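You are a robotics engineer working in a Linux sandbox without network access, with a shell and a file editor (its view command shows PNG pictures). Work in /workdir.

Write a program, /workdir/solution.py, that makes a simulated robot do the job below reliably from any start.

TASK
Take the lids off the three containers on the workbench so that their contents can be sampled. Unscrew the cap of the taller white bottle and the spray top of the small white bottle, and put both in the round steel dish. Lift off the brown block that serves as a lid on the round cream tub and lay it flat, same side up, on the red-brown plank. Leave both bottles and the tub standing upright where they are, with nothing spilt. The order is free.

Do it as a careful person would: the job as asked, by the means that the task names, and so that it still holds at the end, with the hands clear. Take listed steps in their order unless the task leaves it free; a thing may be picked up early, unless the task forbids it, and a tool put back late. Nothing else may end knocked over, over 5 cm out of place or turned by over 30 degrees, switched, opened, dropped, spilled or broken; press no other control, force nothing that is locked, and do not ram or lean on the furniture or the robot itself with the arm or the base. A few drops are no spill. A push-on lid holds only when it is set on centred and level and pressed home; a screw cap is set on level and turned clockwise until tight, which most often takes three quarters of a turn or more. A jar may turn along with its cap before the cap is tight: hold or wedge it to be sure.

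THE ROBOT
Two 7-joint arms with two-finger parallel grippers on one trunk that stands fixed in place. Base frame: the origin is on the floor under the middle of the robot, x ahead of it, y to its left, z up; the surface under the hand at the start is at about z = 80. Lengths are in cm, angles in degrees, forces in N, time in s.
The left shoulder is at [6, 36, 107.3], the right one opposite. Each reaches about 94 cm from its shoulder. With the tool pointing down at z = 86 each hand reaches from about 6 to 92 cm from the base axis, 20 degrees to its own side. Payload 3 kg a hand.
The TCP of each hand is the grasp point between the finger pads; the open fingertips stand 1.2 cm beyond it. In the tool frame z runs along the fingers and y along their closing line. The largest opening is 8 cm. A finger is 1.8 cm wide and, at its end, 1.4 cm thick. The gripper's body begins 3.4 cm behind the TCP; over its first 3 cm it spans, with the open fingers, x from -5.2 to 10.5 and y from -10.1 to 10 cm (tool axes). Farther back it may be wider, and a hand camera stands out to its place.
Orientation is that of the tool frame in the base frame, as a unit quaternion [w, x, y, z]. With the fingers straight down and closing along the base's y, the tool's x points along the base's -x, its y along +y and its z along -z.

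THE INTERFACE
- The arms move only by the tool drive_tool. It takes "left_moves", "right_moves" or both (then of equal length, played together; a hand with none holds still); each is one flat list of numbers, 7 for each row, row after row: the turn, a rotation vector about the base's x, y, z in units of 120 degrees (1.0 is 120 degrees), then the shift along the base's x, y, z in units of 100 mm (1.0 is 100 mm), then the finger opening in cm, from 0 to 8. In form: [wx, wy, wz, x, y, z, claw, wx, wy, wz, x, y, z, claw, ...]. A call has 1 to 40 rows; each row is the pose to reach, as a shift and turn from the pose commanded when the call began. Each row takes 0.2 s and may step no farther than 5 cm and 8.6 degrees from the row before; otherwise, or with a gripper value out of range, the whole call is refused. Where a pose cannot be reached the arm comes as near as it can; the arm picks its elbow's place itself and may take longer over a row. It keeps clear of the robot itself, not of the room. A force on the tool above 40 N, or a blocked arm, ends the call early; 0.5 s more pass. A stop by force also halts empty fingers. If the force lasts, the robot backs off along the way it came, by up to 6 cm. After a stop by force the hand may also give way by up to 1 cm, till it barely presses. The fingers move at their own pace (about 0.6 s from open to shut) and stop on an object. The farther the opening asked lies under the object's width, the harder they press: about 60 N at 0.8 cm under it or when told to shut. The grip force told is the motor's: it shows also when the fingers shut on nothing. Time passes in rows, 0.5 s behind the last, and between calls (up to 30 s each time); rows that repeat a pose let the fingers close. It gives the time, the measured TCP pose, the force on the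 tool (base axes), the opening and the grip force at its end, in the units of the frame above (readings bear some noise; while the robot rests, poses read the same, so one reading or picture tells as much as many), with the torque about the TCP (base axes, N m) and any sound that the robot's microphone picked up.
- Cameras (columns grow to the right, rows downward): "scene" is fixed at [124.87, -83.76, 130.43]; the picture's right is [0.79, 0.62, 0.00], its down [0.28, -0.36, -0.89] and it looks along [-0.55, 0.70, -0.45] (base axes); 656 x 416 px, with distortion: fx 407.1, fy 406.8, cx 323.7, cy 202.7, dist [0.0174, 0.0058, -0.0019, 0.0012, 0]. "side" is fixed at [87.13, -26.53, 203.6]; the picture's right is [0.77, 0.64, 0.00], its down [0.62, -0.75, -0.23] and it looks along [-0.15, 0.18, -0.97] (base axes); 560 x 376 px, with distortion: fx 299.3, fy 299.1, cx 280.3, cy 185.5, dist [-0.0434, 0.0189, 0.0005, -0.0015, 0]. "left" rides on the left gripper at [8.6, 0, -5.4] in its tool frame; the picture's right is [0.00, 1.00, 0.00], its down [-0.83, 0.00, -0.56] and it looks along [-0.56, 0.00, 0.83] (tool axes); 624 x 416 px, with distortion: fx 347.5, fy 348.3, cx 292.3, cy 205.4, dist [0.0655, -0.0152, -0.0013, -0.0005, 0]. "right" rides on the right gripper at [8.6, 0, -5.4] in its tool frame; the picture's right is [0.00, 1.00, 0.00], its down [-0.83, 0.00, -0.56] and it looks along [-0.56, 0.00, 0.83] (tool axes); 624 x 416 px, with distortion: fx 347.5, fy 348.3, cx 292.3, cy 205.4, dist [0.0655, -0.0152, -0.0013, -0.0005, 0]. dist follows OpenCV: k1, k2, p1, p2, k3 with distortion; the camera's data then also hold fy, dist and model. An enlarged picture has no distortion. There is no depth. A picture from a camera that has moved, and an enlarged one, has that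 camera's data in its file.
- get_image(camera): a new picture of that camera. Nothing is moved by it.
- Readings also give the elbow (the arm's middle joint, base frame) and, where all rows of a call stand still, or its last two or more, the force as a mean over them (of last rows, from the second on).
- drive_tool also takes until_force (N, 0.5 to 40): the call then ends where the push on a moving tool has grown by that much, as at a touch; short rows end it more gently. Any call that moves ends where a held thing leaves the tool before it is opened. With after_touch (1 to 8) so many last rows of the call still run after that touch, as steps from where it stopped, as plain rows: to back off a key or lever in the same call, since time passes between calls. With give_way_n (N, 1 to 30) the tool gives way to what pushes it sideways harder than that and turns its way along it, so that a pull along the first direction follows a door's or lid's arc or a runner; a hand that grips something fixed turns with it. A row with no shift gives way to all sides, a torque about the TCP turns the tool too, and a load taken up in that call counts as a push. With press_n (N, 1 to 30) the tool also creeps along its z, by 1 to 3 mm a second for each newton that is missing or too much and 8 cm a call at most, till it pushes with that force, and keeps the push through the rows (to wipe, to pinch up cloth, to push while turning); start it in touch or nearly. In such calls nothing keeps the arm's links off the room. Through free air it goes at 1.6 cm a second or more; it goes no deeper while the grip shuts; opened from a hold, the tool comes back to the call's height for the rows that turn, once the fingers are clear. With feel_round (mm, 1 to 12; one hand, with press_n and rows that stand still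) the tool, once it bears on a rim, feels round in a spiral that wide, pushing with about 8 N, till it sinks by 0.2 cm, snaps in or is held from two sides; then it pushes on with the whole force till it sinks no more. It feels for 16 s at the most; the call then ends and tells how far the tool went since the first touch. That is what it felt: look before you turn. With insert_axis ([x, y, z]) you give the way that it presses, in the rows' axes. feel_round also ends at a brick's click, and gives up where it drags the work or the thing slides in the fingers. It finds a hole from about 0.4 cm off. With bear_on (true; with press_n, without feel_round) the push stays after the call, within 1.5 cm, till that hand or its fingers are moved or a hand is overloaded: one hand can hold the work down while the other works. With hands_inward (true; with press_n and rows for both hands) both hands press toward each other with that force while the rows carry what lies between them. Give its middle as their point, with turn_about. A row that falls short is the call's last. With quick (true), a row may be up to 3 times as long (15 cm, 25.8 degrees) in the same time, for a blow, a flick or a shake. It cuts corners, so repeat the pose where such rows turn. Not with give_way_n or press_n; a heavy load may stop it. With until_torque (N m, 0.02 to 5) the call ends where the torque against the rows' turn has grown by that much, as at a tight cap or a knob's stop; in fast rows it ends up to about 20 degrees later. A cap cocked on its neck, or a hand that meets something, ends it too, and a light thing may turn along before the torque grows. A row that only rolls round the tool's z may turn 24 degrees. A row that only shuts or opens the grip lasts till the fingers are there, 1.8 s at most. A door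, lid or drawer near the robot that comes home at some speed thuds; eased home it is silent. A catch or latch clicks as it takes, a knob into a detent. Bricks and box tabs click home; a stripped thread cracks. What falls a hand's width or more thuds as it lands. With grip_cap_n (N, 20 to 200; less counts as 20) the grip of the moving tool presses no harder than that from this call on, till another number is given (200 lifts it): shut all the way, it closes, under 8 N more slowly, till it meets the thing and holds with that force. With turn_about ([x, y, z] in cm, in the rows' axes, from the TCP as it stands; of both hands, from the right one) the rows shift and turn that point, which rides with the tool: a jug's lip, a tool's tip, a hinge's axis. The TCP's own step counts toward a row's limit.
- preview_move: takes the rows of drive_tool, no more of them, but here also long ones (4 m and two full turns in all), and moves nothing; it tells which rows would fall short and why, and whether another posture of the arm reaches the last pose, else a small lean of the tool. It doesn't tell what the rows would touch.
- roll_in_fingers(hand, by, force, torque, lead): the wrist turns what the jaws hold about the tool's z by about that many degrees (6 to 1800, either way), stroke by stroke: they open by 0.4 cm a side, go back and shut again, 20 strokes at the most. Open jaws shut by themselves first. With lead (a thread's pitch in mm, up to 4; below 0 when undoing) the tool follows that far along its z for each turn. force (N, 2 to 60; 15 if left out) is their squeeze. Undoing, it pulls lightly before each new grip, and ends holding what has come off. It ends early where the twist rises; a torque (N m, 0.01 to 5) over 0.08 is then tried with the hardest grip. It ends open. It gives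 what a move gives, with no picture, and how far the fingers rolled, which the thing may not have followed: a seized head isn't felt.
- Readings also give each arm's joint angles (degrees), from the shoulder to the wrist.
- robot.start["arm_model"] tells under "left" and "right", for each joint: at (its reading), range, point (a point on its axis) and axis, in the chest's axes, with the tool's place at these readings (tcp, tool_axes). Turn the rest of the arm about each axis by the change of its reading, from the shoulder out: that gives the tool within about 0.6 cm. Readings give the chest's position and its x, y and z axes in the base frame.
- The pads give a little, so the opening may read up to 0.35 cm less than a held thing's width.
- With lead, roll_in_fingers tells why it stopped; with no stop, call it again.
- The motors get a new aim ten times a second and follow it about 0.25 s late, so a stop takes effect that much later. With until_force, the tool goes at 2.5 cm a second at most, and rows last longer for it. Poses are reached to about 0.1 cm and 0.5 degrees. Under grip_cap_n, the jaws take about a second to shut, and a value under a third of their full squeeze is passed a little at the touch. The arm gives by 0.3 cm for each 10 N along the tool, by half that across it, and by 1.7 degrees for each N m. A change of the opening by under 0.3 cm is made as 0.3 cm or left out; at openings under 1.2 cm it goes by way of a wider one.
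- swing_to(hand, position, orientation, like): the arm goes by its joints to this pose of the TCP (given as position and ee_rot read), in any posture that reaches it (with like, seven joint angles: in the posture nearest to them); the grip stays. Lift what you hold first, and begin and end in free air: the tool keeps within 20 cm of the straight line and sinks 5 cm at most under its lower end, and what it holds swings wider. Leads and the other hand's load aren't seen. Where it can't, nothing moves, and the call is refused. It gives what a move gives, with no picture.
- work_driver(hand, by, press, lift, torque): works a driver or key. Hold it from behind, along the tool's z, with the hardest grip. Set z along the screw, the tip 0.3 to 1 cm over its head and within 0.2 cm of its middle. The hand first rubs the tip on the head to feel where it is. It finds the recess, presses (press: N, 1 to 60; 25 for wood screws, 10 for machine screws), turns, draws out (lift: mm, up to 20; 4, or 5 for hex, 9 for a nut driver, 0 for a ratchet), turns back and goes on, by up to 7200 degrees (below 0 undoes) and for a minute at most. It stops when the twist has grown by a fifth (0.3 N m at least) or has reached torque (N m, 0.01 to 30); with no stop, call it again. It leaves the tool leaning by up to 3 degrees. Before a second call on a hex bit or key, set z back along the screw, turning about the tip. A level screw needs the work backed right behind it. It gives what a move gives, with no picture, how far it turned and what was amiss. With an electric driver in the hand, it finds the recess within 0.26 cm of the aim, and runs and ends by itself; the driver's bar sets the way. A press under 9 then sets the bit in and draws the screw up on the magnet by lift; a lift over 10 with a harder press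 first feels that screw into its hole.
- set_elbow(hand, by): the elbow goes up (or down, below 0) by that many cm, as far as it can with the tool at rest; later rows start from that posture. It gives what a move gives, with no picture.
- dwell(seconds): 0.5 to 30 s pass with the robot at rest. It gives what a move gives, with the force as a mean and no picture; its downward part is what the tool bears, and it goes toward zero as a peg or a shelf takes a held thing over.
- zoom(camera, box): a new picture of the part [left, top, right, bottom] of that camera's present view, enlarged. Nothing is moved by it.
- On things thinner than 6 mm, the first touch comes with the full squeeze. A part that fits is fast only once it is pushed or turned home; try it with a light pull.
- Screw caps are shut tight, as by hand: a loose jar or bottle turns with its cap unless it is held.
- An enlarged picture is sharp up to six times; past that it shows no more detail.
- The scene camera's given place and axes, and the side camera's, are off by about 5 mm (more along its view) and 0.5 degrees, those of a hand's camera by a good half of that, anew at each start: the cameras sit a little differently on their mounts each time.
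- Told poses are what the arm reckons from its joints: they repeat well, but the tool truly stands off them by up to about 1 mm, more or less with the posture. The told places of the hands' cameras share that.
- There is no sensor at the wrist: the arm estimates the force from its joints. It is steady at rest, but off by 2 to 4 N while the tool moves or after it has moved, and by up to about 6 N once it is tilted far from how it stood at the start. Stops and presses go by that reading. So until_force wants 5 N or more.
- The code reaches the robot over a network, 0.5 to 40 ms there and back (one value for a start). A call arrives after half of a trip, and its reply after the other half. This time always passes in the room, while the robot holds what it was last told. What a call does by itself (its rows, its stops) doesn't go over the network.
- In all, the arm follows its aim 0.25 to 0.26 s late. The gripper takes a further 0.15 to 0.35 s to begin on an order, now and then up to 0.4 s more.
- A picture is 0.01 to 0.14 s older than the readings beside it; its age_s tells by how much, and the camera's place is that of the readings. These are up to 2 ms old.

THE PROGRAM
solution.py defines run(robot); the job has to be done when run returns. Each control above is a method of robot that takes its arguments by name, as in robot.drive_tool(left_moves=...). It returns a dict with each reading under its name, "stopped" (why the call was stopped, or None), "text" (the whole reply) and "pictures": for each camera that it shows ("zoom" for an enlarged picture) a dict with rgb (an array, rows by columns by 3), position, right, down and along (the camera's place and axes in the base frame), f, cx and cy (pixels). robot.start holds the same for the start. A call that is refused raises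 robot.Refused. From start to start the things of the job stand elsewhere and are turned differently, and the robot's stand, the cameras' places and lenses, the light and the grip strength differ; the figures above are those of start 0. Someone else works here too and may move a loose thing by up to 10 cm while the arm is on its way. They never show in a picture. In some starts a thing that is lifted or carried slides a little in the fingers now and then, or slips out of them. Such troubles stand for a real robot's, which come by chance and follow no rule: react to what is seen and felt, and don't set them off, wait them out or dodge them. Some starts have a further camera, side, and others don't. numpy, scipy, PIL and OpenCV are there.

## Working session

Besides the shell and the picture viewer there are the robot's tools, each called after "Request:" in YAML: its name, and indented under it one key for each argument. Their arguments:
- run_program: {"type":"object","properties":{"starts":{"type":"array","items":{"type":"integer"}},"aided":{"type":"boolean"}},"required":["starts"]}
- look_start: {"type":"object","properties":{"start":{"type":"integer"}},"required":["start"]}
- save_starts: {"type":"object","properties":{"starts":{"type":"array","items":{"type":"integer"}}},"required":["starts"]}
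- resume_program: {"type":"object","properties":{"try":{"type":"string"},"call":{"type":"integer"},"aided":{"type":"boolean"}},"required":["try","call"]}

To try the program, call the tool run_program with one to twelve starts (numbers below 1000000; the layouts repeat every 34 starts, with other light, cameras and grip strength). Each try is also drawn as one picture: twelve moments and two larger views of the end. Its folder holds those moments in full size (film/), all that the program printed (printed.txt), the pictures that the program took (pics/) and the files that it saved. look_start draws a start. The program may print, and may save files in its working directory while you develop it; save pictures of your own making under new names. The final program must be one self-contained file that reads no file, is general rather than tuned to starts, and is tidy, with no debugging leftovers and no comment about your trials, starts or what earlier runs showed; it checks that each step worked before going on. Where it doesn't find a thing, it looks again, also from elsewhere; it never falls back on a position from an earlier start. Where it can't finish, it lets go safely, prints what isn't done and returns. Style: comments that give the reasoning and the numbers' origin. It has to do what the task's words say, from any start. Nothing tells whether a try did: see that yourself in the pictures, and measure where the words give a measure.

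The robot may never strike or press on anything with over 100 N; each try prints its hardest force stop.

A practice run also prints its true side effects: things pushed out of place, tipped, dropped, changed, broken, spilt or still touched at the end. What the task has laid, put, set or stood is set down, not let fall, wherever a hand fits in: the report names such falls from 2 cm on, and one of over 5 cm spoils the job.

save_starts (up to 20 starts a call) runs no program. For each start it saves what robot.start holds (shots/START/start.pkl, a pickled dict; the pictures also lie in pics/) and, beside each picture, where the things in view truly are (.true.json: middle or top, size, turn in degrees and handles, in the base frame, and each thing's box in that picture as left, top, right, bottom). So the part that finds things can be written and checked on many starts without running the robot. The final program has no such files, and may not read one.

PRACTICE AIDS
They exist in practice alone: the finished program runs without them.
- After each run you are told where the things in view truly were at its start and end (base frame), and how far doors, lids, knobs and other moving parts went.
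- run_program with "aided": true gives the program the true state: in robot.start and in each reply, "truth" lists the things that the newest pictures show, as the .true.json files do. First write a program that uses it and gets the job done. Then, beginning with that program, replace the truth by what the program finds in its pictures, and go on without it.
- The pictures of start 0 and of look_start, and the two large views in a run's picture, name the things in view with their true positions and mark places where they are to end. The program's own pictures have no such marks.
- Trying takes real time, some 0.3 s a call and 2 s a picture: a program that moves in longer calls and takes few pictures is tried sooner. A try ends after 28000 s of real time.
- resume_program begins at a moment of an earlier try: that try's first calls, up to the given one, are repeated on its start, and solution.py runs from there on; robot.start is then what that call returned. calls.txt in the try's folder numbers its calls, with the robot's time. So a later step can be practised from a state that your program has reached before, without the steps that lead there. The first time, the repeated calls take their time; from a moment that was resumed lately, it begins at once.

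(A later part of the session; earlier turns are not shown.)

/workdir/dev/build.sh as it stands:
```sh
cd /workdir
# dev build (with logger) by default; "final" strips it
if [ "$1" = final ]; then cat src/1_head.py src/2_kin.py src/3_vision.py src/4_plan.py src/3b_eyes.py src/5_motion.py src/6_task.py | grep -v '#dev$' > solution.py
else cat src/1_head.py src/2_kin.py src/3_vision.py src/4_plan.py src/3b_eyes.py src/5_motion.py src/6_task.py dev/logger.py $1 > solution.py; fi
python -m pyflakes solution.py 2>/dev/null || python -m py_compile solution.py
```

```bash
cd /workdir && cat src/6_task.py
```

```text
# ---------------------------------------------------------------- the job

CARRY_STEP = 2.0    # cm a row with a load: slow enough that a thing that slips out does not roll far
IN_PLACE = 1.2      # a bottle this near to its spot is left there; a quarter of what the task allows


class Job:
    def __init__(self, robot):
        self.robot, self.reading = robot, dict(robot.start)
        self.left, self.right = Hand(self, "left"), Hand(self, "right")
        self.things = {}            # name: place
        self.lost = set()           # things that have left their place there and have to be sought
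        self.loosened = set()       # bottles whose top has had its first stroke
        self.opened = set()         # bottles whose top is off
        self.homes = {}             # bottle: where it stood before a hand took hold of it

    def call(self, control, **arguments):
        try:
            self.reading.update(getattr(self.robot, control)(**arguments))
        except self.robot.Refused as refusal:
            raise Trouble(f"{control} was refused: {refusal}") from refusal
        return self.reading["stopped"]

    def other(self, hand):
        return self.right if hand is self.left else self.left

    def knows(self, name):
        return name in self.things and name not in self.lost

    def in_dish(self, name):
        return name in TOPS and self.knows(name) and self.things[name][3] == DISH_FLOOR

    def view(self, hand, name):
        """Look at a thing from over the bench, once whatever was lost has been sought."""
        if name not in self.things:
            self.lost.add(name)
        for key in SURE:
            if key in self.lost and key not in TOPS:
                self.eyes.hunt(key)
        self.other(hand).park()
        headings = (-30, -60, 0, 30, -90) if hand is self.left else (20, 0, 50, -30)
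        hand.visit(viewpoints(self.things[name], headings))
        return self.eyes.look(hand, need=name)

    def confirm(self, hand, name, planned, measure=True):
        """Look again on the way to a thing; gives its fresh place unless it or a neighbour has been moved."""
        self.eyes.look(hand, need=name if measure else None)
        for key, place in planned.items():
            limit = 2 * MOVED if key == "block" else MOVED      # a leaning block's place varies with the view
            moved = (key in self.lost and key not in TOPS) or distance(self.things[key], place) > limit
            if moved and distance(place, planned[name]) < 45:
                raise Trouble(f"the {key} has been moved")
        return self.things[name]

    def in_hand(self, hand, name):
        """Note a thing as hanging in the hand.  It counts as lost until it has been set down: if it
        slips out, the search begins here."""
        position, axes = hand.pose
        foot = position[2] - BENCH - (BLOCK_GRIP if name == "block" else 1.0)
        self.things[name] = np.array([*position[:2], bearing(axes[:, 1]) + 90, foot])
        self.lost.add(name)

    def carry(self, hand, name, way):
        try:
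            hand.go(*way, step=CARRY_STEP)
        finally:
            self.in_hand(hand, name)

    def set_down(self, hand, name, height, width, foot):
        """Lower the thing in the hand until it touches, let go and rise."""
        hand.touch_down(height)
        if not hand.holds(width):
            raise Trouble(f"the {name} slipped out")
        self.things[name][3] = foot
        self.lost.discard(name)
        hand.release()
        hand.rise()

    # ------------------------------------------------------------ the block

    def block_is_laid(self):
        """Whether it lies on the plank, with its middle so far in that nothing juts out."""
        if not (self.knows("block") and self.knows("plank")):
            return False
        block = self.things["block"]
        off = np.abs(offset_from(self.things["plank"], block))
        return block[3] == PLANK[2] and (off < (PLANK - BLOCK)[:2] / 2).all()

    def lay_block(self):
        hand = self.right
        self.view(hand, "plank")
        self.view(hand, "block")
        if self.block_is_laid():
            return
        planned = dict(self.things)
        plan = plan_block(hand.kin, planned)
        if plan is None:
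            raise Trouble("no way to take the block to the plank")
        grasp, shift, spin, joints = plan
        off = grasp[0] - at_height(planned["block"], 0)
        hand.set_claw(8.0)
        hand.travel(raised(grasp, HOVER_Z), joints)
        for height in (HOVER_Z, grasp[0][2] - BENCH + 5.5):
            hand.go(raised(grasp, height))
            grasp = at_height(self.confirm(hand, "block", planned), 0) + off, grasp[1]
        hand.go((grasp[0] + 4 * UP, grasp[1]))
        hand.descend(grasp)
        hand.set_claw(0.0, force=200)
        if not hand.holds(BLOCK[1]):
            raise Trouble("the fingers missed the block")
        way = block_way(grasp, self.things, shift, spin)
        self.carry(hand, "block", way[:-1])
        try:
            self.confirm(hand, "plank", {"plank": planned["plank"]})
        except Trouble:
            self.carry(hand, "block", way[-2::-1])      # back to where it lay safely
            raise
        self.set_down(hand, "block", PLANK[2] + BLOCK_GRIP, BLOCK[1], PLANK[2])
        self.things["block"][:2] -= (turn("z", spin) @ off)[:2]
        self.eyes.look(hand, need="block")
        self.view(hand, "plank")
        if not self.block_is_laid():
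            raise Trouble("the block does not lie squarely on the plank")

    # ------------------------------------------------------------ the bottles

    def shift_bottle(self, name, goal):
        """Carry a bottle by its top to goal, just clear of the bench."""
        hand, bottle = self.left, BOTTLES[name]
        planned = dict(self.things)
        bare = name in self.opened      # then it is taken by the neck: slimmer, and with the shoulder just below
        height, width = bottle.grip_z + 0.25 * bare, 2 * bottle.lid_radius - 0.4 * bare
        plan = plan_shift(hand.kin, bottle, planned[name], goal, posts_of(planned, [name]), self.eyes.is_bare)
        if plan is None:
            raise Trouble(f"no free way to carry the {name}")
        poses, joints = plan
        axes = poses[0][1]
        hand.set_claw(6.0)
        hand.travel((at_height(planned[name], HOVER_Z), axes), joints)
        place = self.confirm(hand, name, planned)
        hand.go((at_height(place, height + 4.5), axes))
        place = self.confirm(hand, name, planned)
        hand.descend((at_height(place, height), axes))
        hand.set_claw(0.0, force=200)
        if not hand.holds(width):
            raise Trouble(f"the fingers missed the {name}")
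        self.homes.setdefault(name, place[:2])
        try:
            hand.nudge(CARRY_LIFT * UP)
            for start, end in zip(poses[::2], poses[1::2]):
                hand.go((hand.aim[0], start[1]))
                hand.glide(raised(end, height + CARRY_LIFT), speed=6.0)
        finally:
            self.things[name] = np.array([*hand.pose[0][:2], 0.0, 0.0])
            hand.drive([raised(hand.aim, height)])
        hand.release()
        hand.rise()
        self.eyes.look(hand, need=name)
        if distance(self.things[name], goal) > IN_PLACE:
            raise Trouble(f"the {name} did not get there")

    def hold_bottle(self, name, plan):
        """Bring the right hand's fingers round the bottle while the left hand's camera watches."""
        hand, planned = self.right, dict(self.things)
        hover, short, _ = hold_poses(planned[name], plan.hold_heading)
        holder = hand.kin.balls(plan.hold_joints)[0], hand.kin.radius
        self.left.visit(viewpoints(planned[name], (-90, -60, -120, -30)), clear_of=holder)
        hand.set_claw(8.0)
        hand.travel(hover, plan.hold_joints)
        place = self.confirm(self.left, name, planned)
        _, short, _ = hold_poses(place, plan.hold_heading)
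        hand.go(raised(short, 17.0))        # still over the bottle's top
        self.confirm(self.left, name, planned)
        hand.go(short, step=1.5)
        place = self.confirm(hand, name, planned)
        hand.go(hold_poses(place, plan.hold_heading)[2], step=1.0)
        hand.set_claw(0.0, force=200)
        if not hand.holds(2 * BOTTLES[name].radius):
            raise Trouble(f"the holding hand missed the {name}")
        self.homes.setdefault(name, place[:2])

    def unscrew(self, name, plan):
        """Turn the top off stroke by stroke; ends with it in the left hand, clear of the neck."""
        hand, bottle = self.left, BOTTLES[name]
        planned = dict(self.things)
        top = at_height(self.right.aim[0], bottle.grip_z)       # the holding pads have centred the bottle
        first = pointing_down(plan.turn_heading, plan.turn_lean)
        open_claw = 2 * bottle.lid_radius + 1.2
        hand.set_claw(open_claw + 0.6)
        hand.travel(raised((top, first), HOVER_Z), plan.turn_joints)
        self.confirm(hand, name, planned, measure=False)
        hand.go((top + 4.5 * UP, first))
        hand.descend((top, first))
        pitch = 0.4 * plan.stroke / 360         # the thread rises 0.4 a turn
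        for turned in range(0, 900, plan.stroke):       # the thread is about one turn long; allow for slip
            hand.set_claw(0.0, force=200)
            if not hand.holds(2 * bottle.lid_radius):
                raise Trouble(f"the fingers missed the {bottle.lid}")
            # Once the top is loose, 0.25 more than the thread's rise keeps a pull of 3 on it, so
            # that it comes off where the thread ends instead of being wrenched there.  A loose
            # top takes 0.15 N m, a tight one 0.7.
            loose = name in self.loosened
            shares = np.linspace(0, 1, int(plan.stroke / 7.5) + 1)[1:]
            rows = [(top + (pitch + 0.25 * loose) * min(1.0, 0.4 + share) * UP, turn("z", share * plan.stroke) @ first)
                    for share in shares]
            hand.drive(rows, **({"until_torque": 0.6} if loose else {}))
            self.loosened.add(name)
            dbg("stroke", name, hand)  #dev
            if self.comes_off(bottle):
                self.opened.add(name)
                return
            hand.set_claw(open_claw)
            self.right.regain_aim()
            top = top + pitch * UP * (turned < 360)
            hand.go((top, first))
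        raise Trouble(f"the {bottle.lid} does not come off")

    def comes_off(self, bottle):
        """Pull lightly at the top, and lift it clear of the neck if it follows.  A pull of 0.7 parts
        the hands by as much if it is free; if the thread holds, both hands rise together."""
        hand, start = self.left, self.left.aim
        apart = hand.pose[0][2] - self.right.pose[0][2]
        hand.drive([(start[0] + 0.7 * UP, start[1])])
        dbg("pull", hand.pose[0][2] - self.right.pose[0][2] - apart, hand)  #dev
        if hand.pose[0][2] - self.right.pose[0][2] < apart + 0.7 / 2:
            hand.drive([(start[0] - 0.25 * UP, start[1])])      # no pull is left when the fingers open
            return False
        stopped = hand.drive(between(hand.aim, raised(hand.aim, bottle.grip_z + 2.5), 0.5, 8.0), until_force=10)
        if not hand.holds(2 * bottle.lid_radius):
            raise Trouble(f"the {bottle.lid} slipped out")
        return not stopped

    def put_in_dish(self, lid):
        """Set the top in the left hand down in the dish, following the dish if that has been moved."""
        hand, width = self.left, float(self.left.read("finger_gap"))
        self.in_hand(hand, lid)
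        for _ in range(4):
            dish = self.things["dish"]
            taken = [self.things[key] for key in filter(self.in_dish, TOPS)]
            way = plan_dish(hand.kin, hand.aim, hand.joints, self.things, taken, self.right.balls)
            if way is None:
                raise Trouble("no way to the dish")
            self.carry(hand, lid, way[:-1])
            try:
                self.eyes.look(hand, need="dish")
            except Trouble:
                self.seek_dish(lid)
                continue
            if distance(self.things["dish"], dish) < MOVED:
                break
        else:
            raise Trouble("the dish does not stay in one place")
        self.set_down(hand, lid, DISH_GRIP, width, DISH_FLOOR)
        if not self.eyes.finds_in_dish(self.eyes.look(hand, need="dish"), lid):
            self.lost.add(lid)
            raise Trouble(f"the {lid} does not show in the dish")

    def seek_dish(self, lid):
        """Find the dish again with the top still in the hand."""
        hand, start = self.left, raised(self.left.aim, HOVER_Z)
        del self.things[lid]
        try:
            self.leave_bottle()
            self.view(hand, "dish")
        except Trouble:
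            hand.visit([start])         # where the dish was, there is room to set the top down
            raise
        finally:
            self.in_hand(hand, lid)

    def leave_bottle(self):
        """The holding hand lets go, once the other is out of its way."""
        self.left.park()
        self.right.give_up()
        self.right.rise()

    def open_bottle(self, name):
        bottle, arms = BOTTLES[name], (self.left.kin, self.right.kin)
        self.view(self.left, "dish")
        view = self.view(self.left, name)
        if name in self.homes and not self.eyes.top_is_on(view, name):      # it came off in a failed attempt
            self.opened.add(name)
            return
        plan = plan_opening(*arms, bottle, self.things[name][:2], posts_of(self.things, [name]))
        if plan is None:
            spot = plan_station(*arms, bottle, self.things[name][:2], posts_of(self.things, [name]), self.eyes.is_bare)
            if spot is None:
                raise Trouble(f"no spot where both hands can work on the {name}")
            self.shift_bottle(name, spot)
            plan = plan_opening(*arms, bottle, self.things[name][:2], posts_of(self.things, [name]))
            if plan is None:
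                raise Trouble(f"the hands cannot work on the {name} here")
        self.hold_bottle(name, plan)
        self.unscrew(name, plan)
        self.put_in_dish(bottle.lid)
        self.leave_bottle()

    def fetch_top(self, name):
        """Find the bottle's top, which has slipped out, and put it in the dish."""
        hand, lid = self.left, BOTTLES[name].lid
        if self.eyes.top_is_on(self.view(hand, name), name):        # it fell back on the neck
            self.opened.discard(name)
            self.things.pop(lid, None)
            return
        # The other top's edges might pass for this one's: if that is in the dish, the bench is searched first.
        view = self.view(hand, "dish")
        if not any(map(self.in_dish, TOPS)) and self.eyes.finds_in_dish(view, lid):
            return
        try:
            if not self.knows(lid):
                self.eyes.hunt(lid)
        except Trouble:
            if self.eyes.finds_in_dish(view, lid):
                return
            raise
        self.view(hand, lid)
        if plan_pickup(hand.kin, lid, self.things) is None:
            self.make_room(lid)
        planned = dict(self.things)
        plan = plan_pickup(hand.kin, lid, planned)
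        if plan is None:
            raise Trouble(f"no way to take the {lid} where it lies")
        grasp, joints = plan
        hand.set_claw(5.0)
        hand.travel(raised(grasp, HOVER_Z), joints)
        for over in (14.0, 5.0):
            hand.go((grasp[0] + over * UP, grasp[1]))
            grasp = np.r_[self.confirm(hand, lid, planned)[:2], grasp[0][2]], grasp[1]
        hand.go((grasp[0] + 3.5 * UP, grasp[1]))
        hand.descend(grasp)
        hand.set_claw(0.0, force=200)
        if hand.read("finger_gap") < 1.0:
            raise Trouble(f"the fingers missed the {lid}")
        self.put_in_dish(lid)

    def make_room(self, lid):
        """If a bottle bars the way to a top on the bench, carry it aside; it is put back later."""
        arm, top = self.left.kin, self.things[lid]
        name = min(BOTTLES, key=lambda key: distance(self.things.get(key, (0, 0)), top))
        bottle, place, posts = BOTTLES[name], self.things[name], posts_of(self.things, [name])
        for reach, veer in itertools.product((6, 10), (0, 30, -30, 60, -60, 90, -90)):
            spot = place + np.r_[reach * direction(bearing(place - top) + veer), 0]
            ways = (plan_shift(arm, bottle, a, b, posts, self.eyes.is_bare) for a, b in ((place, spot), (spot, place)))
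            free = self.eyes.is_bare(spot) and post_clearance(at_height(spot, 0)[None], bottle.radius, posts) > 2
            if free and plan_pickup(arm, lid, {**self.things, name: spot}) and all(ways):
                self.shift_bottle(name, spot)
                return

    def put_back(self, name):
        self.view(self.left, name)
        if distance(self.things[name], self.homes[name]) > IN_PLACE:
            self.shift_bottle(name, self.homes[name])
        del self.homes[name]

    # ------------------------------------------------------------ the whole

    def steps_left(self):
        """What is still to do, as (what that means, step, its arguments)."""
        if not self.eyes.overview:
            return [("the bench has not been looked over", self.eyes.survey)]
        steps = [] if self.block_is_laid() else [("the block is not on the plank", self.lay_block)]
        for name, bottle in BOTTLES.items():
            if name not in self.opened:
                steps.append((f"the {name} is still shut", self.open_bottle, name))
            elif not self.in_dish(bottle.lid):
                steps.append((f"the {bottle.lid} is not in the dish", self.fetch_top, name))
            if name in self.homes:
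                steps.append((f"the {name} is not back in its place", self.put_back, name))
        return steps

    def inspect(self):
        """Look the finished work over; whatever is amiss shows up in steps_left."""
        for name in (*BOTTLES, "dish"):
            self.view(self.left, name)
        for name in ("tub", "plank", "block"):
            self.view(self.right, name)

    def work(self):
        """Take the steps that are left, each up to five times, then look the work over."""
        failures = collections.Counter()
        inspected = False
        while True:
            # A step that has failed twice waits for the others, which may clear its way.
            steps = [step for step in self.steps_left() if failures[step[0]] < 5]
            steps.sort(key=lambda step: failures[step[0]] // 2)
            if not steps and (inspected or failures["inspect"] >= 2):
                return
            label, step, *arguments = steps[0] if steps else ("inspect", self.inspect)
            dbg("step", label, self.left)  #dev
            try:
                step(*arguments)
                inspected = not steps
            except (Trouble, LookupError, ValueError, cv2.error) as trouble:    # the latter from an unusable picture
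                print(f"{trouble}; looking again")
                failures[label] += 1
                self.get_clear()

    def get_clear(self):
        """Let go and withdraw both hands, the upper one first.  One stage's failure does not bar the next."""
        for hand, stage in itertools.product((self.left, self.right), (Hand.give_up, Hand.rise, Hand.park)):
            hand.aim = hand.pose
            try:
                stage(hand)
            except Trouble as trouble:
                print(trouble)


def run(robot):
    job = Job(robot)
    instrument(job)  #dev
    job.work()
    job.get_clear()
    for label, *_ in job.steps_left():
        print("not done:", label)
```

```bash
cd /workdir && cp dev/probe2.py solution.py && cat solution.py; echo; awk 'NR>1{printf "%s:%.1f:%s  ", $1,$2-p,substr($4,1,2)} {p=$2} NR%12==0{print ""}' runs/038_start1033/calls.txt
```

```text
def run(robot):
    r=robot.start; print(r['stopped'],r['left_position'],r['left_contact_force'],r['left_wrist_torque'],r['left_finger_gap'],'| R',r['right_position'],r['right_contact_force'])

2:1.4:sw  3:0.7:dr  4:0.0:ge  5:2.4:sw  6:0.7:dr  7:0.1:ge  8:2.0:sw  9:0.7:dr  10:0.0:ge  11:2.8:sw  12:0.8:dr  
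13:0.0:ge  14:1.5:sw  15:0.8:dr  16:0.0:ge  17:2.3:sw  18:0.7:dr  19:0.0:ge  20:1.9:sw  21:0.7:dr  22:0.0:ge  23:2.2:sw  24:0.7:dr  
25:14.3:sw  26:0.7:dr  27:0.0:ge  28:1.7:sw  29:0.8:dr  30:0.0:ge  31:1.5:dr  32:2.7:sw  33:0.8:dr  34:0.7:dr  35:0.0:ge  36:1.1:dr  
37:0.0:ge  38:0.8:dr  39:2.1:dr  40:1.7:dr  41:3.9:dr  42:0.0:ge  43:2.8:dr  44:1.0:dr  45:1.4:dr  46:1.5:dr  47:0.0:ge  48:1.5:sw  
49:0.7:dr  50:0.0:ge  51:2.7:sw  52:0.7:dr  53:1.4:sw  54:0.8:dr  55:0.0:ge  56:2.5:sw  57:1.5:dr  58:0.0:ge  59:2.6:dr  60:2.0:sw  
61:0.8:dr  62:0.0:ge  63:0.9:dr  64:0.0:ge  65:2.4:dr  66:1.6:dr  67:0.7:dr  68:0.7:dr  69:4.8:dr  70:0.7:dr  71:0.9:dr  72:1.3:dr  
73:1.0:dr  74:0.0:ge  75:1.7:sw  76:0.7:dr  77:1.2:dr  78:2.2:sw  79:2.2:sw  80:0.7:dr  81:0.1:ge  82:0.9:dr  83:0.0:ge  84:2.2:dr  
85:0.0:ge  86:1.2:dr  87:1.6:dr  88:0.9:dr  89:2.4:sw  90:0.8:dr  91:0.0:ge  92:0.7:dr  93:2.4:dr  94:1.6:dr  95:2.9:dr  96:0.7:dr  
97:0.7:dr  98:1.4:dr  99:2.9:dr  100:1.3:dr  101:3.3:dr  102:0.8:dr  103:0.7:dr  104:1.9:dr  105:3.0:dr  106:1.1:dr  107:4.1:dr  108:0.7:dr  
109:1.1:dr  110:7.5:dr  111:0.0:ge  112:7.4:dr  113:1.6:dr  114:1.3:dr  115:1.5:dr  116:0.0:ge  117:3.0:sw  118:0.7:dr  119:0.9:dr  120:1.3:dr  
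121:1.2:dr  122:1.5:dr  123:3.0:sw  124:2.2:sw  125:1.5:dr  126:2.3:sw  127:0.7:dr  128:0.0:ge  129:1.8:dr  130:2.1:sw  131:0.7:dr  132:0.0:ge  
133:0.8:dr  134:0.0:ge  135:2.4:dr  136:1.3:dr  137:0.7:dr  138:0.7:dr  139:4.8:dr  140:0.7:dr  141:1.1:dr  142:1.3:dr  143:1.0:dr  144:0.0:ge  
145:1.9:sw  146:1.8:sw  147:0.7:dr  148:0.0:ge  149:1.6:sw  150:0.8:dr  151:0.0:ge  152:4.7:dr  153:2.1:sw  154:0.7:dr  155:0.0:ge  156:1.2:dr  
157:0.0:ge  158:2.4:dr  159:1.3:dr  160:0.7:dr  161:0.7:dr  162:2.2:dr  163:0.7:dr  164:1.1:dr  165:1.3:dr  166:1.2:dr  167:0.0:ge  168:1.5:sw  
169:0.8:dr  170:0.7:dr  171:2.1:sw  172:2.8:sw  173:0.7:dr  174:0.0:ge  175:1.8:dr  176:0.0:ge  177:2.1:dr  178:0.0:ge  179:1.2:dr  180:1.3:dr  
181:1.2:dr  182:2.5:sw  183:0.9:dr  184:0.0:ge  185:1.2:dr  186:2.3:dr  187:1.6:dr  188:2.1:dr  189:0.8:dr  190:0.7:dr  191:1.9:dr  192:2.2:dr  
193:1.1:dr  194:2.5:dr  195:0.7:dr  196:0.7:dr  197:1.2:dr  198:2.1:dr  199:1.1:dr  200:2.1:dr  201:0.8:dr  202:0.7:dr  203:1.1:dr  204:2.1:dr  
205:1.1:dr  206:2.1:dr  207:0.8:dr  208:0.7:dr  209:1.1:dr  210:2.1:dr  211:1.2:dr  212:2.1:dr  213:0.7:dr  214:1.1:dr  215:8.2:dr  216:0.0:ge  
217:7.3:dr  218:1.1:dr  219:1.4:dr  220:1.5:dr  221:0.0:ge  222:2.6:sw  223:0.7:dr  224:0.9:dr  225:1.4:dr  226:1.1:dr  227:1.5:dr  228:2.2:sw  
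229:2.0:sw  230:0.7:dr  231:2.4:sw  232:1.5:dr  233:0.0:ge  234:1.3:dr  235:2.1:sw  236:0.7:dr  237:0.0:ge  238:1.2:dr  239:0.0:ge  240:2.4:dr  
241:1.5:dr  242:0.7:dr  243:0.7:dr  244:2.2:dr  245:0.7:dr  246:1.1:dr  247:1.3:dr  248:1.1:dr  249:0.0:ge  250:2.0:sw  251:0.8:dr  252:0.0:ge  
253:1.1:sw  254:0.7:dr  255:0.0:ge  256:1.8:sw  257:0.7:dr  258:0.0:ge  259:1.5:sw  260:0.7:dr  261:1.8:sw  262:0.8:dr  263:0.0:ge  264:1.9:sw  
265:0.7:dr  266:0.0:ge  267:0.8:sw  268:0.7:dr  269:0.0:ge  270:2.6:sw  271:0.7:dr  
```

Request:
resume_program:
  try: "runs/043_start1051"
  call: 168

```text
start 1051: the program ran to its end; ended at 241 s after 0 calls; force stops 0; side effects: spray bottle was pushed out of place; spray bottle is still touched; spray bottle/cap is still touched; picture: runs/044_start1051/film.png
truly, at the start (base frame, cm): refill bottle middle [60.3, 27.4, 87.4], turned 5.0 degrees; steel parts dish middle [75.1, 44.3, 81.9], turned -86.0 degrees; small spray bottle middle [81.3, 13.4, 85.1], turned 27.0 degrees; sanding block middle [78.0, -5.0, 90.0], turned 90.0 degrees; hardwood plank middle [81.3, -37.5, 80.9], turned 85.0 degrees; bottle cap middle [60.3, 27.4, 94.3], turned 5.0 degrees; spray button middle [81.3, 13.4, 91.5], slid to -0.0 (shut 0.0, open 0.4); sprayer collar middle [81.3, 13.4, 89.8], turned 27.0 degrees; screw tub middle [78.0, -5.0, 84.3], turned 90.0 degrees
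truly, at the end (base frame, cm): refill bottle middle [60.3, 27.3, 87.4], turned 5.0 degrees; steel parts dish middle [75.1, 44.3, 81.9], turned -86.0 degrees; small spray bottle middle [77.9, 19.5, 85.2], turned 28.0 degrees; sanding block middle [81.3, -37.5, 83.3], turned 85.0 degrees; hardwood plank middle [81.3, -37.5, 80.9], turned 85.0 degrees; sprayer collar middle [77.9, 19.5, 90.0], turned 114.0 degrees; spray button middle [77.9, 19.5, 91.7], slid to -0.0 (shut 0.0, open 0.4); bottle cap middle [75.1, 42.7, 81.2], turned -28.0 degrees; screw tub middle [78.0, -5.0, 84.3], turned 90.0 degrees; sanding pad middle [112.3, 20.0, 81.7], turned 90.0 degrees; edge band strip middle [112.0, 11.9, 80.6], turned 127.0 degrees; plastic chip middle [116.9, 24.1, 80.1], turned 125.0 degrees; steel rule middle [122.5, 15.0, 87.3], turned 162.0 degrees
truly, parts that move: spray button slides from 0 (shut) to 4 (open) mm: -0 at the start, -0 to -0 on the way, -0 at the end; blower trigger slides from 0 (shut) to 7 (open) mm: -0 at the start, -0 to -0 on the way, -0 at the end
None [77.92, 19.63, 90.22] [-1.0, -0.8, -2.3] [-0.02, 0.19, -0.06] 2.3 | R [77.97, 19.57, 85.93] [-4.9, 0.8, 0.1]
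```

```bash
cd /workdir && sh dev/build.sh; ls -la solution.py; awk 'NR>1{printf "%s:%.1f:%s  ", $1,$2-p,substr($4,1,2)} {p=$2} NR%12==0{print ""}' runs/043_start1051/calls.txt
```

```text
-rw-r--r-- 1 agent agent 87688 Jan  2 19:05 solution.py
2:1.3:sw  3:0.8:dr  4:0.0:ge  5:2.5:sw  6:0.7:dr  7:0.0:ge  8:2.1:sw  9:0.7:dr  10:0.0:ge  11:2.9:sw  12:0.8:dr  
13:0.0:ge  14:1.4:sw  15:0.8:dr  16:0.0:ge  17:2.4:sw  18:0.7:dr  19:0.0:ge  20:1.9:sw  21:0.7:dr  22:0.1:ge  23:2.2:sw  24:0.7:dr  
25:13.5:sw  26:0.7:dr  27:0.0:ge  28:1.8:sw  29:0.7:dr  30:0.1:ge  31:1.0:dr  32:2.4:sw  33:0.8:dr  34:0.7:dr  35:0.0:ge  36:1.0:dr  
37:0.1:ge  38:0.8:dr  39:2.1:dr  40:1.7:dr  41:4.7:dr  42:0.1:ge  43:2.7:dr  44:1.6:dr  45:1.3:dr  46:1.6:dr  47:0.0:ge  48:2.3:sw  
49:0.7:dr  50:0.0:ge  51:2.2:sw  52:0.7:dr  53:1.9:sw  54:0.8:dr  55:0.0:ge  56:1.8:sw  57:0.8:dr  58:0.0:ge  59:3.6:sw  60:0.7:dr  
61:1.0:dr  62:2.4:sw  63:2.2:sw  64:0.8:dr  65:0.0:ge  66:1.2:dr  67:0.0:ge  68:2.2:dr  69:0.0:ge  70:1.2:dr  71:1.9:dr  72:1.1:dr  
73:1.7:sw  74:0.7:dr  75:0.1:ge  76:0.8:dr  77:2.3:dr  78:1.6:dr  79:3.0:dr  80:0.7:dr  81:0.8:dr  82:1.7:dr  83:3.0:dr  84:1.1:dr  
85:3.0:dr  86:0.7:dr  87:0.8:dr  88:1.5:dr  89:3.0:dr  90:1.1:dr  91:2.9:dr  92:0.8:dr  93:0.7:dr  94:1.6:dr  95:2.9:dr  96:1.1:dr  
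97:3.0:dr  98:0.7:dr  99:1.2:dr  100:7.1:dr  101:0.0:ge  102:7.4:dr  103:1.1:dr  104:1.4:dr  105:1.5:dr  106:0.1:ge  107:2.8:sw  108:0.7:dr  
109:1.1:dr  110:1.4:dr  111:1.1:dr  112:1.5:dr  113:2.3:sw  114:2.3:sw  115:0.7:dr  116:1.3:sw  117:0.8:dr  118:0.0:ge  119:1.7:sw  120:0.8:dr  
121:0.0:ge  122:1.8:sw  123:0.7:dr  124:0.0:ge  125:10.0:dr  126:2.4:sw  127:0.7:dr  128:0.0:ge  129:1.2:dr  130:0.1:ge  131:2.3:dr  132:1.4:dr  
133:0.7:dr  134:0.8:dr  135:2.9:dr  136:0.8:dr  137:0.9:dr  138:1.3:dr  139:1.2:dr  140:0.0:ge  141:4.7:sw  142:0.8:dr  143:0.7:dr  144:1.9:sw  
145:1.9:sw  146:1.9:sw  147:0.8:dr  148:0.0:ge  149:1.1:dr  150:0.1:ge  151:2.2:dr  152:0.0:ge  153:1.2:dr  154:1.3:dr  155:1.2:dr  156:4.2:sw  
157:0.7:dr  158:0.1:ge  159:1.2:dr  160:2.3:dr  161:1.7:dr  162:1.7:dr  163:0.7:dr  164:0.8:dr  165:2.0:dr  166:1.7:dr  167:1.2:dr  168:2.1:dr  
169:0.7:dr  170:0.8:dr  171:1.1:dr  172:1.8:dr  173:1.1:dr  174:2.1:dr  175:0.8:dr  176:0.7:dr  177:1.2:dr  178:1.7:dr  179:1.3:dr  180:1.8:dr  
181:0.7:dr  182:0.8:dr  183:0.9:dr  184:1.7:dr  185:1.0:dr  186:1.8:dr  187:0.8:dr  188:0.7:dr  189:1.2:dr  190:1.7:dr  191:1.2:dr  192:1.7:dr  
193:0.7:dr  194:0.8:dr  195:1.1:dr  196:1.8:dr  197:1.1:dr  198:1.7:dr  199:0.8:dr  200:1.1:dr  201:7.4:dr  202:0.0:ge  203:7.4:dr  204:1.0:dr  
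205:1.3:dr  206:1.5:dr  207:0.1:ge  208:2.8:sw  209:0.8:dr  210:1.1:dr  211:1.4:dr  212:1.1:dr  213:1.6:dr  214:1.9:sw  215:1.9:sw  216:2.0:sw  
217:0.7:dr  218:2.8:sw  219:1.5:dr  220:0.0:ge  221:1.3:dr  222:3.5:sw  223:0.8:dr  224:0.0:ge  225:1.4:dr  226:0.0:ge  227:2.4:dr  228:1.4:dr  
229:0.7:dr  230:0.8:dr  231:2.7:dr  232:0.8:dr  233:1.9:dr  234:1.4:dr  235:1.3:dr  236:0.0:ge  237:2.3:sw  238:2.1:sw  239:0.8:dr  240:0.0:ge  
241:2.2:sw  242:0.7:dr  243:0.0:ge  244:2.5:sw  245:1.5:dr  246:0.1:ge  247:1.9:sw  248:0.8:dr  249:2.1:sw  250:0.8:dr  251:0.0:ge  252:2.6:sw  
253:1.5:dr  254:0.0:ge  255:0.8:sw  256:0.8:dr  257:0.0:ge  258:2.1:sw  259:0.8:dr  
```

Request:
run_program:
  starts: [1051]
  aided: true

```text
start 1051: the program ran to its end; ended at 353 s after 253 calls; force stops 0; side effects: none; picture: runs/045_start1051/film.png
truly, at the start (base frame, cm): refill bottle middle [60.3, 27.4, 87.4], turned 5.0 degrees; steel parts dish middle [75.1, 44.3, 81.9], turned -86.0 degrees; small spray bottle middle [81.3, 13.4, 85.1], turned 27.0 degrees; sanding block middle [78.0, -5.0, 90.0], turned 90.0 degrees; hardwood plank middle [81.3, -37.5, 80.9], turned 85.0 degrees; bottle cap middle [60.3, 27.4, 94.3], turned 5.0 degrees; spray button middle [81.3, 13.4, 91.5], slid to -0.0 (shut 0.0, open 0.4); sprayer collar middle [81.3, 13.4, 89.8], turned 27.0 degrees; screw tub middle [78.0, -5.0, 84.3], turned 90.0 degrees
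truly, at the end (base frame, cm): refill bottle middle [60.3, 27.4, 87.4], turned 5.0 degrees; steel parts dish middle [75.1, 44.3, 81.9], turned -86.0 degrees; small spray bottle middle [81.2, 13.4, 85.1], turned 28.0 degrees; sanding block middle [81.3, -37.5, 83.3], turned 85.0 degrees; hardwood plank middle [81.3, -37.5, 80.9], turned 85.0 degrees
truly, parts that move: spray button slides from 0 (shut) to 4 (open) mm: -0 at the start, -0 to -0 on the way, -0 at the end; blower trigger slides from 0 (shut) to 7 (open) mm: -0 at the start, -0 to -0 on the way, -0 at the end
```

```bash
cd /workdir && cp dev/final_b.py solution.py; d=$(ls -d runs/*_start1051 | tail -1); echo $d; grep -E "STOP|JUMP|STEP|stroke|pull" $d/log.txt | cut -c1-220
```

```text
runs/045_start1051
STEP the bench has not been looked over call 0 t 0.0
STEP the block is not on the plank call 24 t 22.9
STEP the tall bottle is still shut call 50 t 62.7
      stroke tall bottle [-2.6 -0.9  0.5] 0.08 2.75
      pull 0.02 [-0.9 -0.6 -9. ] -0.01 2.75
      stroke tall bottle [-1.2 -2.2 -4.6] 0.06 2.75
      pull -0.03 [  0.2  -1.  -12.2] -0.03 2.75
      stroke tall bottle [-3.1 -1.4  0.4] 0.0 2.75
      pull 0.61 [ 0.3  0.4 -0.1] 0.05 2.75
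STEP the tall bottle is not back in its place call 106 t 148.1
STEP the spray bottle is still shut call 112 t 155.7
      stroke spray bottle [-0.1  1.   1.4] 0.08 2.3
      pull 0.01 [ 0.9  1.7 -6.7] 0.01 2.3
      stroke spray bottle [ 1.1  0.  -2.9] -0.01 2.3
      pull 0.01 [ 3.1  1.1 -9.7] -0.09 2.3
      stroke spray bottle [ 0.9  0.  -3.3] 0.03 2.3
      pull -0.01 [  3.2   2.3 -10.1] -0.02 2.3
      stroke spray bottle [-0.6 -1.  -3. ] 0.05 2.3
      pull -0.02 [  2.7   0.7 -10.2] -0.07 2.3
      stroke spray bottle [ 0.4 -1.7 -2.8] 0.08 2.3
      pull 0.03 [  2.9  -1.  -10.3] 0.07 2.3
      stroke spray bottle [ 0.9 -0.3 -3.7] 0.07 2.3
      pull -0.04 [  2.2   0.6 -10.2] 0.03 2.3
      stroke spray bottle [ 0.3 -0.6  1. ] 0.01 2.3
      pull 0.73 [ 0.8  0.1 -0.3] -0.03 2.3
STEP the spray bottle is not back in its place call 207 t 296.0
STEP inspect call 230 t 325.0
```

```bash
cd /workdir && cmp solution.py dev/final_b.py && echo "solution.py is final_b"; cp dev/probe2.py solution.py
```

```text
solution.py is final_b
```

Request:
resume_program:
  try: "runs/043_start1051"
  call: 233

```text
start 1051: the program ran to its end; ended at 335 s after 0 calls; force stops 1, the hardest at 40 N; side effects: none; picture: runs/046_start1051/film.png
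truly, at the start (base frame, cm): refill bottle middle [60.3, 27.4, 87.4], turned 5.0 degrees; steel parts dish middle [75.1, 44.3, 81.9], turned -86.0 degrees; small spray bottle middle [81.3, 13.4, 85.1], turned 27.0 degrees; sanding block middle [78.0, -5.0, 90.0], turned 90.0 degrees; hardwood plank middle [81.3, -37.5, 80.9], turned 85.0 degrees; bottle cap middle [60.3, 27.4, 94.3], turned 5.0 degrees; spray button middle [81.3, 13.4, 91.5], slid to -0.0 (shut 0.0, open 0.4); sprayer collar middle [81.3, 13.4, 89.8], turned 27.0 degrees; screw tub middle [78.0, -5.0, 84.3], turned 90.0 degrees
truly, at the end (base frame, cm): refill bottle middle [60.3, 27.3, 87.4], turned 5.0 degrees; steel parts dish middle [75.1, 44.3, 81.9], turned -86.0 degrees; small spray bottle middle [81.2, 13.4, 85.1], turned 28.0 degrees; sanding block middle [81.3, -37.5, 83.3], turned 85.0 degrees; hardwood plank middle [81.3, -37.5, 80.9], turned 85.0 degrees; screw tub middle [78.0, -5.0, 84.3], turned 90.0 degrees; bottle cap middle [75.1, 42.7, 81.2], turned -28.0 degrees; edge band strip middle [112.0, 11.9, 80.6], turned 127.0 degrees; sanding pad middle [112.3, 20.0, 81.7], turned 90.0 degrees; spray button middle [75.1, 47.0, 82.8], slid to -0.0 (shut 0.0, open 0.4); sprayer collar middle [75.1, 47.0, 81.1], turned -31.0 degrees; plastic chip middle [116.9, 24.1, 80.1], turned 125.0 degrees; steel tube offcut middle [117.1, -3.1, 82.5], turned 140.0 degrees; steel rule middle [122.5, 15.0, 87.3], turned 162.0 degrees; steel angle plate middle [124.8, 12.1, 82.6], turned -69.0 degrees
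truly, parts that move: spray button slides from 0 (shut) to 4 (open) mm: -0 at the start, -0 to -0 on the way, -0 at the end; blower trigger slides from 0 (shut) to 7 (open) mm: -0 at the start, -0 to -0 on the way, -0 at the end
None [81.22, 13.43, 90.79] [-1.3, 0.1, -0.2] [-0.1, 0.06, 0.13] 2.78 | R [42.05, -40.0, 118.01] [-1.6, 3.7, 1.8]
```

```bash
cd /workdir && cp dev/final_b.py solution.py && cmp solution.py dev/final_b.py && echo restored
```

```text
restored
```

```bash
cd /workdir; cp dev/probe2.py solution.py
```

```text
(no output)
```

Request:
resume_program:
  try: "runs/043_start1051"
  call: 203

```text
start 1051: the program ran to its end; ended at 294 s after 0 calls; force stops 0; side effects: spray bottle was pushed out of place; spray bottle is still touched; spray bottle/cap is still touched; picture: runs/047_start1051/film.png
truly, at the start (base frame, cm): refill bottle middle [60.3, 27.4, 87.4], turned 5.0 degrees; steel parts dish middle [75.1, 44.3, 81.9], turned -86.0 degrees; small spray bottle middle [81.3, 13.4, 85.1], turned 27.0 degrees; sanding block middle [78.0, -5.0, 90.0], turned 90.0 degrees; hardwood plank middle [81.3, -37.5, 80.9], turned 85.0 degrees; bottle cap middle [60.3, 27.4, 94.3], turned 5.0 degrees; spray button middle [81.3, 13.4, 91.5], slid to -0.0 (shut 0.0, open 0.4); sprayer collar middle [81.3, 13.4, 89.8], turned 27.0 degrees; screw tub middle [78.0, -5.0, 84.3], turned 90.0 degrees
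truly, at the end (base frame, cm): refill bottle middle [60.3, 27.3, 87.4], turned 5.0 degrees; steel parts dish middle [75.1, 44.3, 81.9], turned -86.0 degrees; small spray bottle middle [78.0, 19.5, 85.1], turned 27.0 degrees; sanding block middle [81.3, -37.5, 83.3], turned 85.0 degrees; hardwood plank middle [81.3, -37.5, 80.9], turned 85.0 degrees; sprayer collar middle [74.8, 46.1, 81.5], turned -22.0 degrees; spray button middle [74.8, 45.4, 83.1], slid to -0.0 (shut 0.0, open 0.4); bottle cap middle [75.1, 42.7, 81.2], turned -28.0 degrees; screw tub middle [78.0, -5.0, 84.3], turned 90.0 degrees; aluminium door track middle [103.0, 65.4, 80.8], turned -119.0 degrees; sanding pad middle [112.3, 20.0, 81.7], turned 90.0 degrees; edge band strip middle [112.0, 11.9, 80.6], turned 127.0 degrees; plastic chip middle [116.9, 24.1, 80.1], turned 125.0 degrees; cordless blower middle [93.3, 81.1, 89.9], turned 85.0 degrees; blower trigger middle [94.1, 81.0, 95.9], slid to -0.0 (shut 0.0, open 0.7); steel rule middle [122.5, 15.0, 87.3], turned 162.0 degrees
truly, parts that move: spray button slides from 0 (shut) to 4 (open) mm: -0 at the start, -0 to -0 on the way, -0 at the end; blower trigger slides from 0 (shut) to 7 (open) mm: -0 at the start, -0 to -0 on the way, -0 at the end
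None [74.79, 46.14, 81.74] [-0.7, -0.1, 3.9] [-0.09, 0.03, 0.14] 2.3 | R [77.99, 19.56, 85.83] [-7.3, -2.8, -2.0]
```

```bash
cd /workdir && cp dev/final_b.py solution.py && cmp solution.py dev/final_b.py && echo restored
```

```text
restored
```

```bash
cd /workdir; cp dev/probe2.py solution.py
```

```text
(no output)
```

Request:
resume_program:
  try: "runs/043_start1051"
  call: 228

```text
start 1051: the program ran to its end; ended at 328 s after 0 calls; force stops 1, the hardest at 40 N; side effects: spray bottle was pushed out of place; spray bottle is still touched; picture: runs/048_start1051/film.png
truly, at the start (base frame, cm): refill bottle middle [60.3, 27.4, 87.4], turned 5.0 degrees; steel parts dish middle [75.1, 44.3, 81.9], turned -86.0 degrees; small spray bottle middle [81.3, 13.4, 85.1], turned 27.0 degrees; sanding block middle [78.0, -5.0, 90.0], turned 90.0 degrees; hardwood plank middle [81.3, -37.5, 80.9], turned 85.0 degrees; bottle cap middle [60.3, 27.4, 94.3], turned 5.0 degrees; spray button middle [81.3, 13.4, 91.5], slid to -0.0 (shut 0.0, open 0.4); sprayer collar middle [81.3, 13.4, 89.8], turned 27.0 degrees; screw tub middle [78.0, -5.0, 84.3], turned 90.0 degrees
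truly, at the end (base frame, cm): refill bottle middle [60.3, 27.3, 87.4], turned 5.0 degrees; steel parts dish middle [75.1, 44.3, 81.9], turned -86.0 degrees; small spray bottle middle [78.0, 19.5, 85.1], turned 28.0 degrees; sanding block middle [81.3, -37.5, 83.3], turned 85.0 degrees; hardwood plank middle [81.3, -37.5, 80.9], turned 85.0 degrees; bottle cap middle [75.1, 42.7, 81.2], turned -28.0 degrees; screw tub middle [78.0, -5.0, 84.3], turned 90.0 degrees; spray button middle [75.1, 47.0, 82.8], slid to -0.0 (shut 0.0, open 0.4); sprayer collar middle [75.1, 47.0, 81.1], turned -31.0 degrees; sanding pad middle [112.3, 20.0, 81.7], turned 90.0 degrees; edge band strip middle [112.0, 11.9, 80.6], turned 127.0 degrees; plastic chip middle [116.9, 24.1, 80.1], turned 125.0 degrees; steel rule middle [122.5, 15.0, 87.3], turned 162.0 degrees
truly, parts that move: spray button slides from 0 (shut) to 4 (open) mm: -0 at the start, -0 to -0 on the way, -0 at the end; blower trigger slides from 0 (shut) to 7 (open) mm: -0 at the start, -0 to -0 on the way, -0 at the end
stopped in row 1 (left hand): the force on the tool passed its limit at 40 N (the readings are from after the stop); the commanded pose is now the measured one [77.99, 19.46, 90.41] [-0.7, 1.0, 1.1] [-0.04, 0.1, 0.05] 1.79 | R [42.05, -40.01, 118.01] [-1.8, 3.1, 1.3]
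```

```bash
cd /workdir && cp dev/final_b.py solution.py && cmp solution.py dev/final_b.py && echo restored
```

```text
restored
```

```bash
cd /workdir; sed -n 1,92p src/1_head.py | grep -n -i -B2 -A12 "BOTTLES"; cat > dev/probe3.py <<'EOF'
import numpy as np
def run(robot):
    r=robot.start
    print('start',r['left_position'],r['left_ee_rot'],r['left_contact_force'],r['left_finger_gap'])
    for claw in (4.0,3.2,2.8,2.5,2.2,1.9,1.5,0.0):
        r=robot.drive_tool(left_moves=[0,0,0,0,0,0,claw]*2,grip_cap_n=200)
        print(claw,r['stopped'],r['left_position'],r['left_contact_force'],r['left_wrist_torque'],r['left_finger_gap'],r['left_finger_force'])
        if claw==2.5: robot.zoom(camera='scene',box=[390,140,470,230]); robot.get_image(camera='left')
EOF
cp dev/probe3.py solution.py
```

```text
1:"""Open two bottles and a tub on a workbench with a two-armed robot.
2-
3-The right hand lays the block on the plank.  Then, for each bottle, it holds the body from the side
4-while the left hand unscrews the top and sets it in the dish.  A bottle that the two hands cannot
5-work on where it stands is carried, just clear of the bench, to the nearest spot where they can, and
6-is put back afterwards.  Things are found by fitting their outlines to the hand cameras' pictures,
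7-and are looked at again before each approach and after each step.
8-
9-Lengths are in cm, angles in degrees, forces in N.  The sizes of the things and of the hand's parts
10-are their given dimensions, with the details measured in enlarged pictures.  A thing's place is
11-(x, y, heading, height of its foot over the bench); a pose is (TCP position, tool axes as columns).
12-"""
13-import collections
--
36-# ring (13.1) and the small one's shoulder.  The holding hand's camera reaches 16.7 over the bench,
37-# higher than the small bottle; a lean of 22 degrees keeps the hands 1.2 apart there.
38:BOTTLES = {"tall bottle": Bottle("cap", 2.45, 1.4, 14.55, 0.0),
39-           "spray bottle": Bottle("spray top", 1.9, 1.2, 10.05, 22.0)}
40-BLOCK = np.array([11.0, 6.2, 3.0])
41-PLANK = np.array([38.0, 9.5, 1.8])
42-TUB_HEIGHT = 8.5
43-DISH_FLOOR = 0.4    # height of its inner face over the bench
44:TOPS = [bottle.lid for bottle in BOTTLES.values()]
45-
46-# For clearance, round things are stacks of upright posts: (radius, height of the top).
47-POSTS = {"tall bottle": [(2.5, 11.8), (1.5, 15.1)], "spray bottle": [(1.95, 8.8), (1.25, 12.4)],
48-         "tub": [(3.85, TUB_HEIGHT)], "dish": [(7.1, 3.8)], "cap": [(1.7, 2.8)], "spray top": [(2.1, 3.3)]}
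49-
50-
51-class Trouble(Exception):
52-    """A step did not work out; the caller tidies up, looks again and may retry."""
53-
54-
55-def unit(v):
56-    return v / np.linalg.norm(v, axis=-1, keepdims=True)
```

Request:
resume_program:
  try: "runs/043_start1051"
  call: 227

```text
start 1051: the program ran to its end; ended at 336 s after 10 calls; force stops 0; side effects: spray bottle was pushed out of place; spray bottle is still touched; picture: runs/049_start1051/film.png
truly, at the start (base frame, cm): refill bottle middle [60.3, 27.4, 87.4], turned 5.0 degrees; steel parts dish middle [75.1, 44.3, 81.9], turned -86.0 degrees; small spray bottle middle [81.3, 13.4, 85.1], turned 27.0 degrees; sanding block middle [78.0, -5.0, 90.0], turned 90.0 degrees; hardwood plank middle [81.3, -37.5, 80.9], turned 85.0 degrees; bottle cap middle [60.3, 27.4, 94.3], turned 5.0 degrees; spray button middle [81.3, 13.4, 91.5], slid to -0.0 (shut 0.0, open 0.4); sprayer collar middle [81.3, 13.4, 89.8], turned 27.0 degrees; screw tub middle [78.0, -5.0, 84.3], turned 90.0 degrees
truly, at the end (base frame, cm): refill bottle middle [60.3, 27.3, 87.4], turned 5.0 degrees; steel parts dish middle [75.1, 44.3, 81.9], turned -86.0 degrees; small spray bottle middle [77.9, 19.5, 85.1], turned 28.0 degrees; sanding block middle [81.3, -37.5, 83.3], turned 85.0 degrees; hardwood plank middle [81.3, -37.5, 80.9], turned 85.0 degrees; bottle cap middle [75.1, 42.7, 81.2], turned -28.0 degrees; screw tub middle [78.0, -5.0, 84.3], turned 90.0 degrees; spray button middle [75.1, 46.9, 82.8], slid to -0.0 (shut 0.0, open 0.4); sprayer collar middle [75.1, 46.9, 81.1], turned -30.0 degrees; sanding pad middle [112.3, 20.0, 81.7], turned 90.0 degrees; edge band strip middle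 [112.0, 11.9, 80.6], turned 127.0 degrees; plastic chip middle [116.9, 24.1, 80.1], turned 125.0 degrees; steel rule middle [122.5, 15.0, 87.3], turned 162.0 degrees
truly, parts that move: spray button slides from 0 (shut) to 4 (open) mm: -0 at the start, -0 to -0 on the way, -0 at the end; blower trigger slides from 0 (shut) to 7 (open) mm: -0 at the start, -0 to -0 on the way, -0 at the end
start [77.98, 19.49, 90.26] [0.0, 0.971, 0.24, -0.001] [0.0, 1.0, -0.2] 5.98
4.0 None [77.97, 19.48, 90.34] [-0.2, 0.8, -0.5] [-0.11, 0.16, 0.09] 4.0 0.1
3.2 None [77.97, 19.49, 90.34] [-0.2, 0.9, -0.5] [-0.11, 0.15, 0.1] 3.2 0.0
2.8 None [77.97, 19.49, 90.34] [-0.2, 0.8, -0.5] [-0.1, 0.16, 0.09] 2.78 0.0
2.5 None [77.97, 19.48, 90.34] [-0.2, 0.8, -0.5] [-0.11, 0.16, 0.09] 2.5 0.1
2.2 None [77.97, 19.48, 90.34] [-0.2, 0.8, -0.5] [-0.09, 0.15, 0.09] 2.18 0.1
1.9 None [77.97, 19.48, 90.36] [-0.1, 0.5, 0.1] [-0.08, 0.16, 0.09] 1.95 2.8
1.5 None [77.99, 19.45, 90.42] [-0.5, 0.8, 1.0] [-0.1, 0.1, 0.09] 1.82 31.0
0.0 None [77.98, 19.45, 90.42] [-0.8, 1.0, 1.9] [-0.09, 0.11, 0.09] 1.79 63.0
```

```bash
cd /workdir && cp dev/final_b.py solution.py && cmp solution.py dev/final_b.py && echo restored; d=$(ls -d runs/*_start1051 | tail -1); ls $d/pics | tail -6
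```

```text
restored
270_zoom.json
270_zoom.png
271_left.json
271_left.png
```

View /workdir/runs/049_start1051/pics/270_zoom.png

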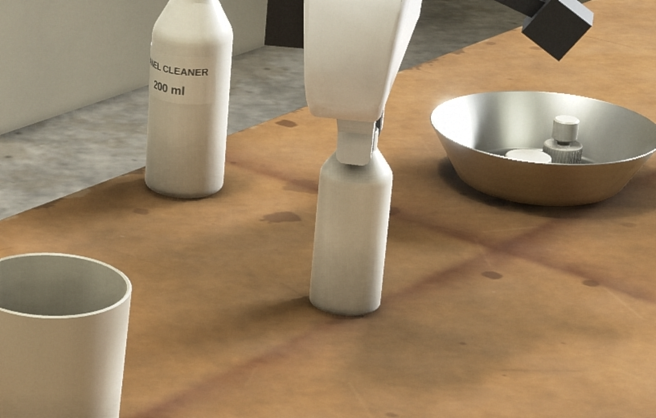

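```bash
cd /workdir; cp dev/probe2.py solution.py
```

```text
(no output)
```

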